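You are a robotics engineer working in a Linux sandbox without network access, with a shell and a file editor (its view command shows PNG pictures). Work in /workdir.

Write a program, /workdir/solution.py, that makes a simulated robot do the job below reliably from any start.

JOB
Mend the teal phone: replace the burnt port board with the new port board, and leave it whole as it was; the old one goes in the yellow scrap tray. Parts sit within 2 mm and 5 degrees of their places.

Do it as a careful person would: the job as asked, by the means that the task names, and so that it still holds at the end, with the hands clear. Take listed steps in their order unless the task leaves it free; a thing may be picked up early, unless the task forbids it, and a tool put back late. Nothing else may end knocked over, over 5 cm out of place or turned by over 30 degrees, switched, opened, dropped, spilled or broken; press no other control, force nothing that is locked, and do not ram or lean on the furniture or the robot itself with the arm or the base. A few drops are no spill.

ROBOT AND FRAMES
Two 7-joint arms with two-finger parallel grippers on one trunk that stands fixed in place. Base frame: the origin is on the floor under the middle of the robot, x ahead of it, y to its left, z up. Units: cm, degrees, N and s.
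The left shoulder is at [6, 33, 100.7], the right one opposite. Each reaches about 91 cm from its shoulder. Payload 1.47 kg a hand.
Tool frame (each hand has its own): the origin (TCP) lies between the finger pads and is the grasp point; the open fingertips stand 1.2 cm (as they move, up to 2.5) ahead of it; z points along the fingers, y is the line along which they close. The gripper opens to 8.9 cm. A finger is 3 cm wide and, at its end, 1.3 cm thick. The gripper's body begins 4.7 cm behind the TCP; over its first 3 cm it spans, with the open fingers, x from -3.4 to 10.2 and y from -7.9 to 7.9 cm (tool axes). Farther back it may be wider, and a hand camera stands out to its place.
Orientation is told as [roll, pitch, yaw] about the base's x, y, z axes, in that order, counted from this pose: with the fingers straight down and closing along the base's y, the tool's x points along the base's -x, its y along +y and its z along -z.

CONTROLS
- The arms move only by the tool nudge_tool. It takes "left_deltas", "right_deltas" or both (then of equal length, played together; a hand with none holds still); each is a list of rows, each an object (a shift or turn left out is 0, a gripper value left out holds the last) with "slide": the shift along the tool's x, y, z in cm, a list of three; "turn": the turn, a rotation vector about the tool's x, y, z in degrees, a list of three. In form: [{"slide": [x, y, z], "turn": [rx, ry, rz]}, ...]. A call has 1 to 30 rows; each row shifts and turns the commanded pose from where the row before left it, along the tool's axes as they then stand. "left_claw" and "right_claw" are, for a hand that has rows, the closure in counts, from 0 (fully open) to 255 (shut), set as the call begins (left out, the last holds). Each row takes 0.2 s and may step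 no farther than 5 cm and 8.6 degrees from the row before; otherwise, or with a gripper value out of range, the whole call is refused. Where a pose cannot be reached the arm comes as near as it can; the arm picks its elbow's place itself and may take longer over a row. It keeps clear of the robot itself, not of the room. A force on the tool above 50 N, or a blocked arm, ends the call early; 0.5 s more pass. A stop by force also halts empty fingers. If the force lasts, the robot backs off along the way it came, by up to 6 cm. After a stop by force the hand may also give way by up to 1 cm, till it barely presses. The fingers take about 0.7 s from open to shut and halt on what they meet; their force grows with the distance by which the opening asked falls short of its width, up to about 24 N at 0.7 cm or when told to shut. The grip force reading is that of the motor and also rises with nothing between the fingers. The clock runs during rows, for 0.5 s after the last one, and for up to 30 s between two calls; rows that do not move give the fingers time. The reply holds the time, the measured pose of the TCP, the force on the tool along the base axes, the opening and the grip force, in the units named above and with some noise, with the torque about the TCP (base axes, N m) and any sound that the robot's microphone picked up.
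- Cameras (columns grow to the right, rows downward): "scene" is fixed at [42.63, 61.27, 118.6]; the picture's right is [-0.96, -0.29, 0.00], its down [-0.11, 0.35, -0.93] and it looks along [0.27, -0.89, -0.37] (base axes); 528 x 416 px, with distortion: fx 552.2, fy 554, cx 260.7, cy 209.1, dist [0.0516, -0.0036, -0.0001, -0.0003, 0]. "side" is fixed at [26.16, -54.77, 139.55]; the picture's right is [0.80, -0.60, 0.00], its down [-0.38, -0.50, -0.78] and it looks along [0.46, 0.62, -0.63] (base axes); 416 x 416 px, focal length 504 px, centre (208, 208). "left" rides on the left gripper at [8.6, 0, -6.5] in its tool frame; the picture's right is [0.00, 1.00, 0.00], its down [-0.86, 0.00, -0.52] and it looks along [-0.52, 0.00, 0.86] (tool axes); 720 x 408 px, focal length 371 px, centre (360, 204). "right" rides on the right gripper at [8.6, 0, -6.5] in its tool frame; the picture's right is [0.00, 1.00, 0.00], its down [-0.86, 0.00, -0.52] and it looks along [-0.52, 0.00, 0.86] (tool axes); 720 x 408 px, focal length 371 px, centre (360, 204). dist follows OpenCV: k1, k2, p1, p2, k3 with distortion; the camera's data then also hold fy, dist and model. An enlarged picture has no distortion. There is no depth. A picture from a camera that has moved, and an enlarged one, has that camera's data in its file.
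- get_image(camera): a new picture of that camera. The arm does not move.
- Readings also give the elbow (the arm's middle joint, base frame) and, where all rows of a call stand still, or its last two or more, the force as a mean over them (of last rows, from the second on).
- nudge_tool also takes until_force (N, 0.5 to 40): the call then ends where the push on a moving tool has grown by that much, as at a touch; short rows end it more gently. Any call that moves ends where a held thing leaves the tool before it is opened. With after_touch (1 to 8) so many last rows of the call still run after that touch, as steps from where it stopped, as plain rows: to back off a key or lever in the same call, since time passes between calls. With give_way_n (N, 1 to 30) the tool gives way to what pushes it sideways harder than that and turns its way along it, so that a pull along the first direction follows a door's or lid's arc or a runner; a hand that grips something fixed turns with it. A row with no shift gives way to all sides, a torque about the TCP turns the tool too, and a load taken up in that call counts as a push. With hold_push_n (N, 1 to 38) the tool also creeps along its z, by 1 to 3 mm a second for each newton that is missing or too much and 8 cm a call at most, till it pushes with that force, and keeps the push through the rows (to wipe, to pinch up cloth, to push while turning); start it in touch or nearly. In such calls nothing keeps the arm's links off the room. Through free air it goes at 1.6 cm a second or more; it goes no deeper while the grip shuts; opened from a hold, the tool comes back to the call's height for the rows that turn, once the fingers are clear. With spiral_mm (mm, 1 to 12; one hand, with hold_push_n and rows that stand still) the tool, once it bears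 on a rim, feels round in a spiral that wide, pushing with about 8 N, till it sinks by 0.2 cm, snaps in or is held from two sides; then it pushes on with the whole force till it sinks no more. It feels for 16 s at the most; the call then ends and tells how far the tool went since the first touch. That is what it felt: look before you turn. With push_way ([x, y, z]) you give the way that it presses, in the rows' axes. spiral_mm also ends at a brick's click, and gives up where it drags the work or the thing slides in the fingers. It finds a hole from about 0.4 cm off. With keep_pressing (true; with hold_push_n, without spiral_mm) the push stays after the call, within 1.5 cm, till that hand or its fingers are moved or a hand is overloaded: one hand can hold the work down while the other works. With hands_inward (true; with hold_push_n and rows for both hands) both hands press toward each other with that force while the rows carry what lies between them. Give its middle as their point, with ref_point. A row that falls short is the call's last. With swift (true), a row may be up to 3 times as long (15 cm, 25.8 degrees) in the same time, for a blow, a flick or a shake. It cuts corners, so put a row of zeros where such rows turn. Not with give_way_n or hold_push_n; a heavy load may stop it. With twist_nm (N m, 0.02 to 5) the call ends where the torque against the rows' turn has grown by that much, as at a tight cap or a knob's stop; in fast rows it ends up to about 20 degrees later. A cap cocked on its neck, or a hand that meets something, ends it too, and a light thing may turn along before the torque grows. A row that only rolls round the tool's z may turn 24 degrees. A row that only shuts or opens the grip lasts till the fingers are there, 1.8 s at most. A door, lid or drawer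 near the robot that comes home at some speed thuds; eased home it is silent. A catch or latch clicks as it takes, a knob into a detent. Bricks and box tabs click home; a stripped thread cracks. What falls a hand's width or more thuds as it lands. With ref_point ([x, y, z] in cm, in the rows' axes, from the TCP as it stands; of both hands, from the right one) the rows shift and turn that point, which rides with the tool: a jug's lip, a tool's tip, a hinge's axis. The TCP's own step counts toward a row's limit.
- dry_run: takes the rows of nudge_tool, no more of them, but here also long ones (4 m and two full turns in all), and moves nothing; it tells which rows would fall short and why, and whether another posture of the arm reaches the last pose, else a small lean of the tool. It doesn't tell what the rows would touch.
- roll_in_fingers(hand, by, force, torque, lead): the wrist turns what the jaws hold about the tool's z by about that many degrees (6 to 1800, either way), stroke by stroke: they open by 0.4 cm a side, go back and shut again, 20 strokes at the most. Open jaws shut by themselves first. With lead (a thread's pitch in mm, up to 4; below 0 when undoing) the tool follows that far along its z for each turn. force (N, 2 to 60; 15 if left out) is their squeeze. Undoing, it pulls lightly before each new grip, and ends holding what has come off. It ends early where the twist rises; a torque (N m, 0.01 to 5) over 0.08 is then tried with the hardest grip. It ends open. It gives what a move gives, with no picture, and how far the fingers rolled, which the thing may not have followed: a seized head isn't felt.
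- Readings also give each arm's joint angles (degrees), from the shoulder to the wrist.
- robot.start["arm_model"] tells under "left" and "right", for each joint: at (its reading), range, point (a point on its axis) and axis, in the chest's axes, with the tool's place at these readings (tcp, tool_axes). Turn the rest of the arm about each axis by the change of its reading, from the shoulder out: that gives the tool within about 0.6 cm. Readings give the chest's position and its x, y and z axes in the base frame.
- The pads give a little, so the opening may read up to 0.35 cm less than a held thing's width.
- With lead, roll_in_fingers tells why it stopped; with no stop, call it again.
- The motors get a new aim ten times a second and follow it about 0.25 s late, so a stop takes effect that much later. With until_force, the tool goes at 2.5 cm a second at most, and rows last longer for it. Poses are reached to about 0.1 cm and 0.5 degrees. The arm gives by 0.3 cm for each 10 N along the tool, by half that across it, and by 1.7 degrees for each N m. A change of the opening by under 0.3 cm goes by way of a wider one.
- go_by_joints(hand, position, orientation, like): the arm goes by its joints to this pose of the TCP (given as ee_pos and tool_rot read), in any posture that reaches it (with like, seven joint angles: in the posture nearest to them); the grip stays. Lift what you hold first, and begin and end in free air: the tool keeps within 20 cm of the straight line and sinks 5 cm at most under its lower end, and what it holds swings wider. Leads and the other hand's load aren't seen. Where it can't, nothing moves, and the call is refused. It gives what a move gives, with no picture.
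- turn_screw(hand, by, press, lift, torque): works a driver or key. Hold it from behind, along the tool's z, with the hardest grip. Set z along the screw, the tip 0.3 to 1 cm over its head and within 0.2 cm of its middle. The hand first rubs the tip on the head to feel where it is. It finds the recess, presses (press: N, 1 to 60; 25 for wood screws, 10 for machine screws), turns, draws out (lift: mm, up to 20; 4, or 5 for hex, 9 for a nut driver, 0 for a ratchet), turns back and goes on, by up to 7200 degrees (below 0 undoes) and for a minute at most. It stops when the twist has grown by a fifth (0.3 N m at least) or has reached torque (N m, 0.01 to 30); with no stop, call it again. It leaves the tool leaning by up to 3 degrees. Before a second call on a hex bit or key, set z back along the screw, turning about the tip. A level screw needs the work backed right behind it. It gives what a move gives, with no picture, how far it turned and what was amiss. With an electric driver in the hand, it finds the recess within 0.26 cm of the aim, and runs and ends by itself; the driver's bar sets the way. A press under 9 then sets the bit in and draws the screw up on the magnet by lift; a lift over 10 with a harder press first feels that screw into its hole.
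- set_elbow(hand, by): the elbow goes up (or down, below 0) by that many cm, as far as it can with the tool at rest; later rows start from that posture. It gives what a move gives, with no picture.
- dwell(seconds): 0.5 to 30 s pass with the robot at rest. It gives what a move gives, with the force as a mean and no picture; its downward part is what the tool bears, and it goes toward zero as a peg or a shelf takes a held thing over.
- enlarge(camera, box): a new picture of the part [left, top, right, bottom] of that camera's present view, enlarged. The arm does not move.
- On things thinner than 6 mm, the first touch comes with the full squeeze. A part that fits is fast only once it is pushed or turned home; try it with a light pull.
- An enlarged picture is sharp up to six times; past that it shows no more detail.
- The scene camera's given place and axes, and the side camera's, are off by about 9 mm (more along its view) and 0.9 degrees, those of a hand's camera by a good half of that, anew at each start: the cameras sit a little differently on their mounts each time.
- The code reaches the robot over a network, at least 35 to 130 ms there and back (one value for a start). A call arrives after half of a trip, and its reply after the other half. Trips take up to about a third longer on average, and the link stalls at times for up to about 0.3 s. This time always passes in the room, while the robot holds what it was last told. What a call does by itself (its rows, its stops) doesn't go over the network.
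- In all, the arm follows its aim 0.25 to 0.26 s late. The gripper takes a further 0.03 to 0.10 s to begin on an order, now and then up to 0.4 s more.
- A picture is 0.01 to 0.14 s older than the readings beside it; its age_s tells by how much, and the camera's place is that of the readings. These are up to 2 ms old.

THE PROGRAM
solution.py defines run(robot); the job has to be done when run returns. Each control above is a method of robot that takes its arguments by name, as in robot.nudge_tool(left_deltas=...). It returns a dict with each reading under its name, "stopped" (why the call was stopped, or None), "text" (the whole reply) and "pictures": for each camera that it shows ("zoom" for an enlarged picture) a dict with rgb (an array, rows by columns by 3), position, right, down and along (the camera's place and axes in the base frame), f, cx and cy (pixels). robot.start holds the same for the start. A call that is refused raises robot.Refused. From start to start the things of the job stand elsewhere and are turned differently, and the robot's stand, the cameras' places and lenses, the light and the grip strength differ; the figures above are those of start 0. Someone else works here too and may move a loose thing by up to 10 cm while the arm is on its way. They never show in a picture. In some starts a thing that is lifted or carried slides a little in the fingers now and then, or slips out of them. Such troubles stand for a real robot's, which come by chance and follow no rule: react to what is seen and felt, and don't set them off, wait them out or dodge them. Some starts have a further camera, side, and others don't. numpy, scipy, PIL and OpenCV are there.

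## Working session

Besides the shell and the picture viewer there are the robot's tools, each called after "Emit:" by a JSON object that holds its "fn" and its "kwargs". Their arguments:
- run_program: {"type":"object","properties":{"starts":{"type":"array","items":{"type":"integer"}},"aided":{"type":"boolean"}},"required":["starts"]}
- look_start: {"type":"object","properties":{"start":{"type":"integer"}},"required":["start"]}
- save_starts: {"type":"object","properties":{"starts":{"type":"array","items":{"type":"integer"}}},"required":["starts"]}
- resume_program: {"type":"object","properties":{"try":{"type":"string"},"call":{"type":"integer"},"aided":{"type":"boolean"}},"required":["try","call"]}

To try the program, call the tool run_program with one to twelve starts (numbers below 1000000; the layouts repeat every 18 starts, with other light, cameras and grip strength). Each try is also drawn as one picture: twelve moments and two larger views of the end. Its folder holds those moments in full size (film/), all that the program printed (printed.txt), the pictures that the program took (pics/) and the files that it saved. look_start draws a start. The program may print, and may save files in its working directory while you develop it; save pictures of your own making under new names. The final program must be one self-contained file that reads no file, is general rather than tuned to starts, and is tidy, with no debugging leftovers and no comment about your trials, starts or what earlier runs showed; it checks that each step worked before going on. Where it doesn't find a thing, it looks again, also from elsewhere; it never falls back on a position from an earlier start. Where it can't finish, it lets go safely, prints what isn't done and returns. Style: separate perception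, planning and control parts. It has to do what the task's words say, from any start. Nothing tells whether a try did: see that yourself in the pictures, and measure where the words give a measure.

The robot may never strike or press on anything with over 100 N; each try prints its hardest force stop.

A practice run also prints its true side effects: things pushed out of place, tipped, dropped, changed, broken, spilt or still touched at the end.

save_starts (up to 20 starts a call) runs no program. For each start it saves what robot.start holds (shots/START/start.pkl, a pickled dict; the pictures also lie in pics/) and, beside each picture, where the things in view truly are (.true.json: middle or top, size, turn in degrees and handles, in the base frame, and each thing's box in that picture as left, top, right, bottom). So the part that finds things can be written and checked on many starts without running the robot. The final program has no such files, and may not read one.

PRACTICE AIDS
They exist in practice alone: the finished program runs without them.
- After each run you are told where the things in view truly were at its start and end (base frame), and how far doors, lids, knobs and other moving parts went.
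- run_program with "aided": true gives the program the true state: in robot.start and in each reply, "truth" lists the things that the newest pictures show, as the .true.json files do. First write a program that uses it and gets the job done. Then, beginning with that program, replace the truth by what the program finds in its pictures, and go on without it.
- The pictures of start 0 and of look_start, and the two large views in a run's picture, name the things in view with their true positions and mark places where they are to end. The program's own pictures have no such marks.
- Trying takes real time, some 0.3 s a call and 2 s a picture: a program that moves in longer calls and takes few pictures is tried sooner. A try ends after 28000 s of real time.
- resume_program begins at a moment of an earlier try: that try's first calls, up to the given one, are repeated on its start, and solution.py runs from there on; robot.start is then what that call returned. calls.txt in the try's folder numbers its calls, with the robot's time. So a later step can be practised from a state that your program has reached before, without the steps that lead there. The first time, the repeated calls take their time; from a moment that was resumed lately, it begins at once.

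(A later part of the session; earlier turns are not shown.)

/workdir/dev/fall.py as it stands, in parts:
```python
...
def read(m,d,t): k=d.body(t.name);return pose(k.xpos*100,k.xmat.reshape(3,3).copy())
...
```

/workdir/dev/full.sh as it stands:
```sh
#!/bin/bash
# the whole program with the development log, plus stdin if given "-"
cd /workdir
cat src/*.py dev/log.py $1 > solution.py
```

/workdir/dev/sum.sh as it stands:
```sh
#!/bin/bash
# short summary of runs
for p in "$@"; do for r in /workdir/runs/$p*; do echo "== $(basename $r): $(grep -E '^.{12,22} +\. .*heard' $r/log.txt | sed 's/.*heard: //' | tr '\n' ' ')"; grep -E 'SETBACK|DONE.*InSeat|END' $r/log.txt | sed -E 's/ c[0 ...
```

```bash
cd /workdir && cat src/70_mover.py src/90_job.py; cat dev/log.py; cat dev/ex4.py dev/ex3.py
```

```text
class Mover:
    """Carries out planned moves with the working hand."""

    SNAP_FORCES = (12, 15, 18)

    def __init__(self, hands, scout):
        self.hands, self.scout, self.bench = hands, scout, scout.bench

    @property
    def hand(self):
        return self.hands.working

    def take(self, part, grip):
        """Grips the part; gives the grip as it has turned out."""
        hand, bench = self.hand, self.bench
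        tool = bench.places[part] @ inverse(grip.in_hand)
        bench.failed_grips.append(tool)
        stops = [overhead(bench, part, grip, stop, more=2.5) for stop in by_way_of_upright(tool) + [tool]]
        hand.move(*stops, shifted(stops[-1], -2 * UP), rest=1, opening=grip.width + 2 * FINGER_GAP)
        if part not in bench.fast:
            self.scout.confirm(part)
        hand.settle(shifted(tool, UP * (part.high[2] + 0.1)), 0.03 * part.radius)
        hand.settle(tool, 0.035 * part.radius)
        if hand.pose[2, 3] > tool[2, 3] + 0.2:
            raise Setback(f"the fingers met something beside the {part.name}")
        hand.squeeze(grip.width)
        bench.fast.discard(part)
        off_plan = (inverse(hand.pose) @ bench.places[part] - grip.in_hand)[:3, 3]
        return grip._replace(in_hand=shifted(grip.in_hand, off_plan * (1, 0, 1)))

    def carry(self, part, grip, end):
        start = self.hand.aim
        first, *others = (overhead(self.bench, part, grip, stop)
                          for stop in [start, *by_way_of_upright(start), *by_way_of_upright(end), end])
        self.hand.move(first, speed=3)
        self.hand.move(*others, speed=14, rest=1)

    def set_down(self, tool):
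        if not self.hand.move(shifted(tool, UP * 0.4), speed=2.5, until_force=3):
            self.hand.move(shifted(tool, -UP * 0.3), speed=0.8, until_force=2.5)

    def seat(self, part, tool):
        """Lets the part into its seat and presses it home; tries again if it doesn't snap or sink in."""
        hand = self.hand
        for trial, force in enumerate(self.SNAP_FORCES):
            hand.lift_off(shifted(tool, UP * (part.high[2] + 0.2)))
            hand.settle(shifted(tool, UP * 0.8 * part.high[2]), 0.06)
            hand.move(shifted(tool, UP * 0.15), speed=1.5, until_force=3)
            if part in (NEW_BOARD, BATTERY) or trial:
                hand.feel_round(0.2 + 0.02 * part.radius)
            if part is not NEW_BOARD:
                hand.press(force)
            if hand.snapped or part is NEW_BOARD and hand.pose[2, 3] < tool[2, 3] + 0.08:
                return

    def transfer(self, part, move):
        hand, bench = self.hand, self.bench
        grip = self.take(part, move.grip)
        tool = move.target @ inverse(grip.in_hand)
        try:
            self.carry(part, grip, tool)
            if isinstance(move.goal, InTray):
                self.scout.confirm(TRAY)
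            if isinstance(move.goal, InSeat):
                self.seat(part, tool)
            else:
                self.set_down(tool)
        except Setback:
            bench.failed_grips += [tool] * hand.stuck
            bench.places[part] = flat(*part.centre(hand.pose @ grip.in_hand)[:2], bench.level)
            self.scout.lose(part)
            raise
        bench.failed_grips.pop()
        bench.places[part] = levelled(move.target)
        hand.release(hand.held_width)
        above = overhead(bench, part, grip, hand.aim, more=2)
        hand.lift_off(above, *by_way_of_upright(above))
        if hand.snapped and isinstance(move.goal, InSeat):
            bench.fast.add(part)

    def push(self, part, move):
        """Slides the part along with the shut fingers, under their tips or ahead of them."""
        hand, bench = self.hand, self.bench
        bench.pushes.append(move)
        above = at_height(move.start, bench.safe_height() + 3.5)
        hand.move(shifted(above, 2 * UP), above, rest=1, opening=WIDE_OPEN)
        self.scout.confirm(part)
        hand.move(rest=4, opening=0)
        hand.move(shifted(move.start, -UP * 0.8 * move.on_top), speed=1.5, until_force=2)
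        how = {"hold_push_n": 1 + part.radius} if move.on_top else {"until_force": 6}
        hand.move(at_height(move.end, hand.aim[2, 3]), speed=1.5, rest=1, **how)
        bench.places[part] = move.target
        if move.goal:
            hand.feel_round(0.3)
        else:
            self.scout.lose(part)
        hand.lift_off(at_height(hand.aim, above[2, 3] + 1))

    def make(self, part, move):
        self.scout.known -= {part, self.bench.mat}
        self.push(part, move) if isinstance(move, Push) else self.transfer(part, move)

    def back_off(self):
        """Sets down whatever the working hand holds and takes the hand up."""
        hand = self.hand
        if hand.held_width:
            with contextlib.suppress(Setback):
                hand.move(at_height(hand.aim, self.bench.level), speed=2, until_force=3)
            hand.release(hand.opening)
        with contextlib.suppress(Setback):
            above = at_height(hand.aim, max(self.bench.safe_height() + 5, hand.aim[2, 3] + 1))
            hand.lift_off(above, *by_way_of_upright(above))
        if hand.stuck:
            hand.go_to(READY)


# ======================================================================
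# The job
# ======================================================================

class Repair:
    """Takes the phone apart, swaps its port board and puts it together again."""

    ATTEMPTS, MOVES = 10, 9

    def __init__(self, hands):
        self.hands, self.scout = hands, Scout(hands)
        self.bench = self.scout.find_everything()
        self.mover = Mover(hands, self.scout)

    def advance(self, goal):
        """Looks, and makes the next move toward the goal; tells whether it was seen to be met instead."""
        scout, bench, part = self.scout, self.bench, goal.part
        for thing in goal.things:
            if thing not in scout.known:
                scout.locate(thing)
        if goal.is_met():
            return True
        arms = {hand.arm: 15 * (hand is not self.hands.working) for hand in self.hands.both}
        move = plan_move(bench, arms, goal)
        if bench.mat not in scout.known and not (move and isinstance(move.goal, (InSeat, InTray))):
            scout.survey_mat()
            move = plan_move(bench, arms, goal)
        if move is None:
            raise Unfinished(f"no way was found to bring the {part.name} {goal.words}")
        if move.arm is not self.hands.working.arm:
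            self.hands.use(move.arm)
            scout.prepare_camera()
            if part not in bench.fast:
                scout.known.discard(part)
                return False
        self.mover.make(part, move)
        return False

    def attempt(self, goal):
        """Works toward the goal till it is met or something goes wrong."""
        try:
            return any(self.advance(goal) for _ in range(self.MOVES))
        except Setback as setback:
            print(f"Starting over with the {goal.part.name}: {setback}.")
            self.mover.back_off()
            return False

    def reach(self, goal):
        if not any(self.attempt(goal) for _ in range(self.ATTEMPTS)):
            raise Unfinished(f"the {goal.part.name} could not be brought {goal.words}")

    def fit_board_under_frame(self):
        """The board lies loose till the frame is on, so it is checked again after any mishap with the frame."""
        for _ in range(self.ATTEMPTS):
            self.reach(InSeat(self.bench, NEW_BOARD))
            if self.attempt(InSeat(self.bench, FRAME)):
                return
            self.reach(Aside(self.bench, FRAME))
            self.scout.known.discard(NEW_BOARD)
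        raise Unfinished("the frame could not be put on")

    def run(self):
        for part in (COVER, BATTERY, FRAME):
            self.reach(Aside(self.bench, part))
        self.reach(InTray(self.bench, BURNT_BOARD))
        self.fit_board_under_frame()
        for part in (BATTERY, COVER):
            self.reach(InSeat(self.bench, part))
        self.scout.known -= {TRAY, BURNT_BOARD}
        self.reach(InTray(self.bench, BURNT_BOARD))


def run(robot):
    hands = Hands(robot)
    try:
        Repair(hands).run()
        print("The phone is whole again with its new port board, and the burnt one is in the scrap tray.")
    except (Unfinished, Setback) as reason:
        print(f"The repair is not finished: {reason}.")
    if hands.working:
        with contextlib.suppress(Setback):
            hands.working.go_to(READY)


# ---- development log
import time as _time
np.set_printoptions(suppress=True,precision=2,linewidth=200)
_LOG=open('log.txt','w');_S={'pic':0,'truth':{},'clock':0,'calls':0}
NAMES={'cover':'teal back cover','battery':'orange phone battery','frame':'grey speaker frame','new board':'new port board','burnt board':'burnt port board','scrap tray':'yellow scrap tray'}
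def log(*a,loud=False):
    print('%6.1f c%d p%d'%(_S['clock'],_S['calls'],_S['pic']),*a,file=_LOG,flush=True)
    if loud: print('%.0f'%_S['clock'],*a)
def ps(p): return 'None' if p is None else '%s y%.1f t%.1f'%(p[:3,3],yaw_of(p),tilt_of(p))
def tr(thing):
    t=_S['truth'].get(NAMES.get(thing.name));return ' TRUE %s y%d t%d'%(t['centre'],t['yaw'],t['tilt']) if t else ''
class _Spy:
    def __init__(s,r): s.r=r;s.start=r.start;s.Refused=r.Refused
    def __getattr__(s,n):
        def f(**k):
            r=getattr(s.r,n)(**k);_S['calls']+=1;_S['pic']+=len(r.get('pictures') or {});_S['clock']=r.get('clock',_S['clock'])
            for t in r.get('truth',[]): _S['truth'][t['name']]=t
            h=[l for l in r['text'].splitlines() if l.startswith('heard')]
            if n in('nudge_tool','go_by_joints'):
                sd='left' if 'left_deltas' in k or k.get('hand')=='left' else 'right'
                log('    .',sd[0],len(k.get(sd+'_deltas',[])),r[sd+'_ee_pos'],r[sd+'_tool_rot'],'F',r[sd+'_wrist_force'],'w',r[sd+'_gripper_width'],r[sd+'_gripper_force'],(r['stopped'] or '')[:60],*h)
            if 'out of reach' in r['text']: log('SHORT',r['text'][:700].replace('\n',' | '),r.get('left_joint angles'),r.get('right_joint angles'))
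            return r
        return f
def _wrap(owner,name,say):
    f=owner[name] if isinstance(owner,dict) else getattr(owner,name)
    def g(*a,**k):
        t=_time.process_time()
        try: r=f(*a,**k)
        except Setback as e:
            if not hasattr(e,'said'): e.said=1;log('SETBACK in',name,e,loud=True)
            raise
        s=say(r,*a,**k)
        if s: log(name,s,'(%.1fs)'%(_time.process_time()-t))
        return r
    owner.__setitem__(name,g) if isinstance(owner,dict) else setattr(owner,name,g)
_G=globals()
_wrap(_G,'identify',lambda r,s,v,*a:'%s q%.2f %s eye %s%s'%(s.name,r.quality,ps(r.place),v[0].eye.error.round(3).tolist(),tr(s)))
_wrap(_G,'calibrate_eye',lambda r,s,v,*a:'%s n%d q%.2f %s eye %s%s'%(s.name,len(v),r.quality,ps(r.place),v[0].eye.error.round(3).tolist(),tr(s)))
_wrap(_G,'scan',lambda r,s,v,c,reach,*a:reach>3 and '%s %d %s'%(s.name,len(r),' | '.join('%.2f %s'%(k.score,ps(k.place)) for k in r[:3])))
_wrap(_G,'plan_move',lambda r,b,a,g:'%s %s '%(g.part.name,type(g).__name__)+('%s %s w%.1f cost %.0f tool %s yaw %.0f lean %s -> %s'%(type(r.goal).__name__,r.arm.side,r.grip.width,r.grip.cost,(t:=b.places[g.part]@inverse(r.grip.in_hand))[:3,3],r.arm.wound(yaw_and_lean(t)[0]),yaw_and_lean(t)[1][:2].round(),ps(r.target)) if isinstance(r,Carry) else '%s %s %s -> %s'%('drag' if r.on_top else 'shove',r.arm.side,ps(r.start),ps(r.end)) if r else 'NONE'))
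_wrap(_G,'fit',lambda r,s,g,v,leeway=None,**k:leeway is LYING and len(v)==1 and '%s q%.2f %s'%(s.name,r.quality,difference(g,r.place)[[0,1,5]]))
_wrap(Mover,'seat',lambda r,s,p,t:'%s clicked %s miss %s'%(p.name,s.hand.snapped,apply(s.hand.pose,(0,0,2.5))-apply(t,(0,0,2.5))))
_wrap(Hand,'feel_round',lambda r,s,*a:'%s F %s'%(s.pose[:3,3],s.reading('wrist_force')))
_wrap(Hand,'press',lambda r,s,*a:'%s F %s'%(s.pose[:3,3],s.reading('wrist_force')))
_wrap(Hands,'use',lambda r,s,a:None)
_wrap(Hand,'go_to',lambda r,s,a:'%s %s'%(s.side,a[0]))
_wrap(Repair,'advance',lambda r,s,g:r and 'DONE %s %s %s'%(g.part.name,type(g).__name__,difference(s.bench.seat(g.part),s.bench.places[g.part]) if isinstance(g,InSeat) else ''))
_run=run
def run(robot):
    t=_time.time();_run(_Spy(robot));log('END real %.0f cpu %.0f'%(_time.time()-t,_time.process_time()),loud=True)
import pickle as _pk
_SH={s.name:s for s in (COVER,BATTERY,FRAME,NEW_BOARD,BURNT_BOARD,TRAY,REST)}
_adv=Repair.advance
def _advance(s,g):
    b=s.bench;nm=lambda t:[getattr(k,'name','mat') for k in t]
    _S.setdefault('states',{})[_S['calls']]=_pk.dumps(dict(phone=b.phone,fast=nm(b.fast),places={k.name:v for k,v in b.places.items()},bare=b.mat.bare,known=nm(s.scout.known),lost=nm(s.scout.lost),
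        hands=[(h.aim,h.eye.error,h.eye.calibrated,h is s.hands.working) for h in s.hands.both]))
    _pk.dump(_S['states'],open('states.pkl','wb'))
    return _adv(s,g)
Repair.advance=_advance
def restore(robot,folder,call):
    "the program's state at a call of an earlier try"
    d=_pk.loads(_pk.load(open(f'/workdir/runs/{folder}/states.pkl','rb'))[call])
    st=_pk.load(open('/workdir/shots/%d/start.pkl'%(int(folder.split('start')[1])%18),'rb'));robot.start={**st,**robot.start,'pictures':st['pictures']}
    hands=Hands(_Spy(robot));_S['calls']=call
    for h,(aim,err,cal,w) in zip(hands.both,d['hands']):
        h.aim,h.eye.error,h.eye.calibrated=aim,err,cal
        if w: hands.working=h
    r=Repair.__new__(Repair);r.hands,r.scout=hands,Scout(hands);r.bench=r.scout.bench=b=Bench(d['phone']);r.mover=Mover(hands,r.scout)
    T={**_SH,'mat':b.mat};b.fast={T[k] for k in d['fast']};b.places={T[k]:v for k,v in d['places'].items()};b.mat.bare=d['bare']
    r.scout.known={T[k] for k in d['known']};r.scout.lost={T[k] for k in d['lost']}
    return r
def drop(r,part,xy,lean=(0,0,0),spin=0,more=0):
    "takes the part and lets it fall over xy"
    b=r.bench
    if part not in r.scout.known: r.scout.locate(part)
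    ways=pick_ups(b,{r.hands.working.arm:0},part,list(grips(part,b.places[part][2,2]<0)))
    for _ in range(3):
        try: grip=r.mover.take(part,ways[0][2]);break
        except Setback: r.mover.back_off();r.scout.locate(part);ways=pick_ups(b,{r.hands.working.arm:0},part,list(grips(part,b.places[part][2,2]<0)))
    h=r.hands.working
    h.move(overhead(b,part,grip,h.aim),speed=3)
    y=h.arm.sign*np.clip(abs(h.arm.wound(yaw_and_lean(h.aim)[0]))+spin,40,290)
    t=pose((0,0,70),tool_rotation(y,lean));t[:2,3]=np.array(xy)-part.centre(t@grip.in_hand)[:2]
    h.move(overhead(b,part,grip,t,more),speed=14,rest=1)
    h.held_width=None;h.move(rest=2,opening=grip.width+2)
    b.places[part]=flat(*xy,b.level);r.scout.lost.add(part);r.scout.known-={part,b.mat};r.mover.back_off()
def scenario(r,goal,name,*a,**k):
    r.scout.known.discard(r.bench.mat)
    t=_S['clock'];log('SCENARIO',name,a,k)
    try:
        drop(r,goal.part,*a,**k);t=_S['clock'];p=_S['pic'];r.reach(goal);print(name,'ok %.0fs'%(_S['clock']-t),'pic',p);return True
    except (Unfinished,Setback) as e: print(name,'FAILED at %.0f'%_S['clock'],e);return False
def run(robot):
    r=restore(robot,FOLDER,CALL)
    for part,name,xy,k in SC:
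        if not scenario(r,Aside(r.bench,part),name,xy,**k): break
    log('END')
def run(robot):
    r=restore(robot,'036_start1',CALL);g=InSeat(r.bench,NEW_BOARD)
    for name,xy,k in SC:
        if not scenario(r,g,name,xy,**k): break
    log('END')
```

```bash
cd /workdir && cat dev/plan2.py | head -60; dev/full.sh; (cd dev && timeout 500 python plan2.py 1 40 2>&1 | tail -15)
```

```text
__name__='x';exec(open('/workdir/dev/plan.py').read())
rng=np.random.default_rng(int(sys.argv[1]))
for n in list(range(18))*int(sys.argv[2]):
    ph,bo,ty=layout(n);ph=shifted(ph,(*rng.normal(0,.05,2),0))
    b=bench_for(ph,bo,ty)
    if len(sys.argv)>3:
        th=[TRAY,NEW_BOARD][rng.integers(2)]
        for _ in range(100):
            a=rng.uniform(0,6.28);pl=shifted(b.places[th],rng.uniform(4,10)*np.array([math.cos(a),math.sin(a),0]))
            bx=TRAY.boxes if th is TRAY else REST.boxes;fr=shifted(pl,UP*(74.3-pl[2,3]))
            if -6<pl[0,3]-ph[0,3]<13 and not any(boxes_meet(fr,bx,*o) for o in [(b.phone,PHONE.boxes),(b.places[REST],REST.boxes) if th is TRAY else (b.places[TRAY],TRAY.boxes)]): b.note(th,pl);break
    g=b.mat.grid-ph[:3,3];e=rng.uniform(0,.9,4)
    b.mat.bare=(g[...,0]>-10.6+e[0])&(g[...,0]<18-e[1])&(g[...,1]>-29+e[2])&(g[...,1]<28-e[3])
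    t=time.time();print(n,*play(b),'%.0fs'%(time.time()-t),*([th.name,b.places[TRAY][:2,3].round(),b.places[REST][:2,3].round()] if len(sys.argv)>3 else []),flush=True)
11 coL(66,1) baL(67,20) frL(58,30) buL neR/7 frL baL coL 3s
12 coL(67,10) baL(67,0) frL(57,20) buR neR frR baR coL 3s
13 coL(68,30) baL(62,11) frL(76,28) buL/20~1.0 neR(65,-5)* neL frL baL coL 7s
14 coR(67,-17) baR(58,12) frR(66,9)~1.4 buR neR frR~1.4 baR coR 3s
15 coL(67,20) baL(67,9) frL(57,30) buR/7 neR/7 frL baL coL 4s
16 coL(71,11) baL(61,17) frR(71,-5) buR/7 neR frR baL coL 3s
17 coL(72,21) baL(62,27) frL(72,-1)/7 buL/7 neL frL/7 baL coL 3s
0 coR(72,-13) baR(60,-20) frR(60,14) buR/7~1.2 neR frR baR coR 3s
1 coL(67,15) baL(67,4) frL(57,25) buL/7 neL frL baL coL 3s
2 coL(63,6) baL(62,17) frL(53,25) buR neR frR~0.8 baL coL 2s
3 coL(68,25) baL(62,6) frL(61,-3) buL/20~1.0 neR(61,11)* neL frL baL coL 7s
4 coL(68,35) baL(62,16) frL(76,29) buL/7~1.5 neL frL baL coL 2s
5 coL(68,25) baL(62,6) frL(62,-3) buL/20~0.6 neL/7 frL baL coL 3s
6 coL(68,20) baL(61,1) frL(61,-8)/7 buR/7~1.4 neR/7~1.4 frR baR~1.2 coL 3s
7 coR(67,-4) baR(58,12) frR(54,-21) buR neR frR baR coR 3s
```

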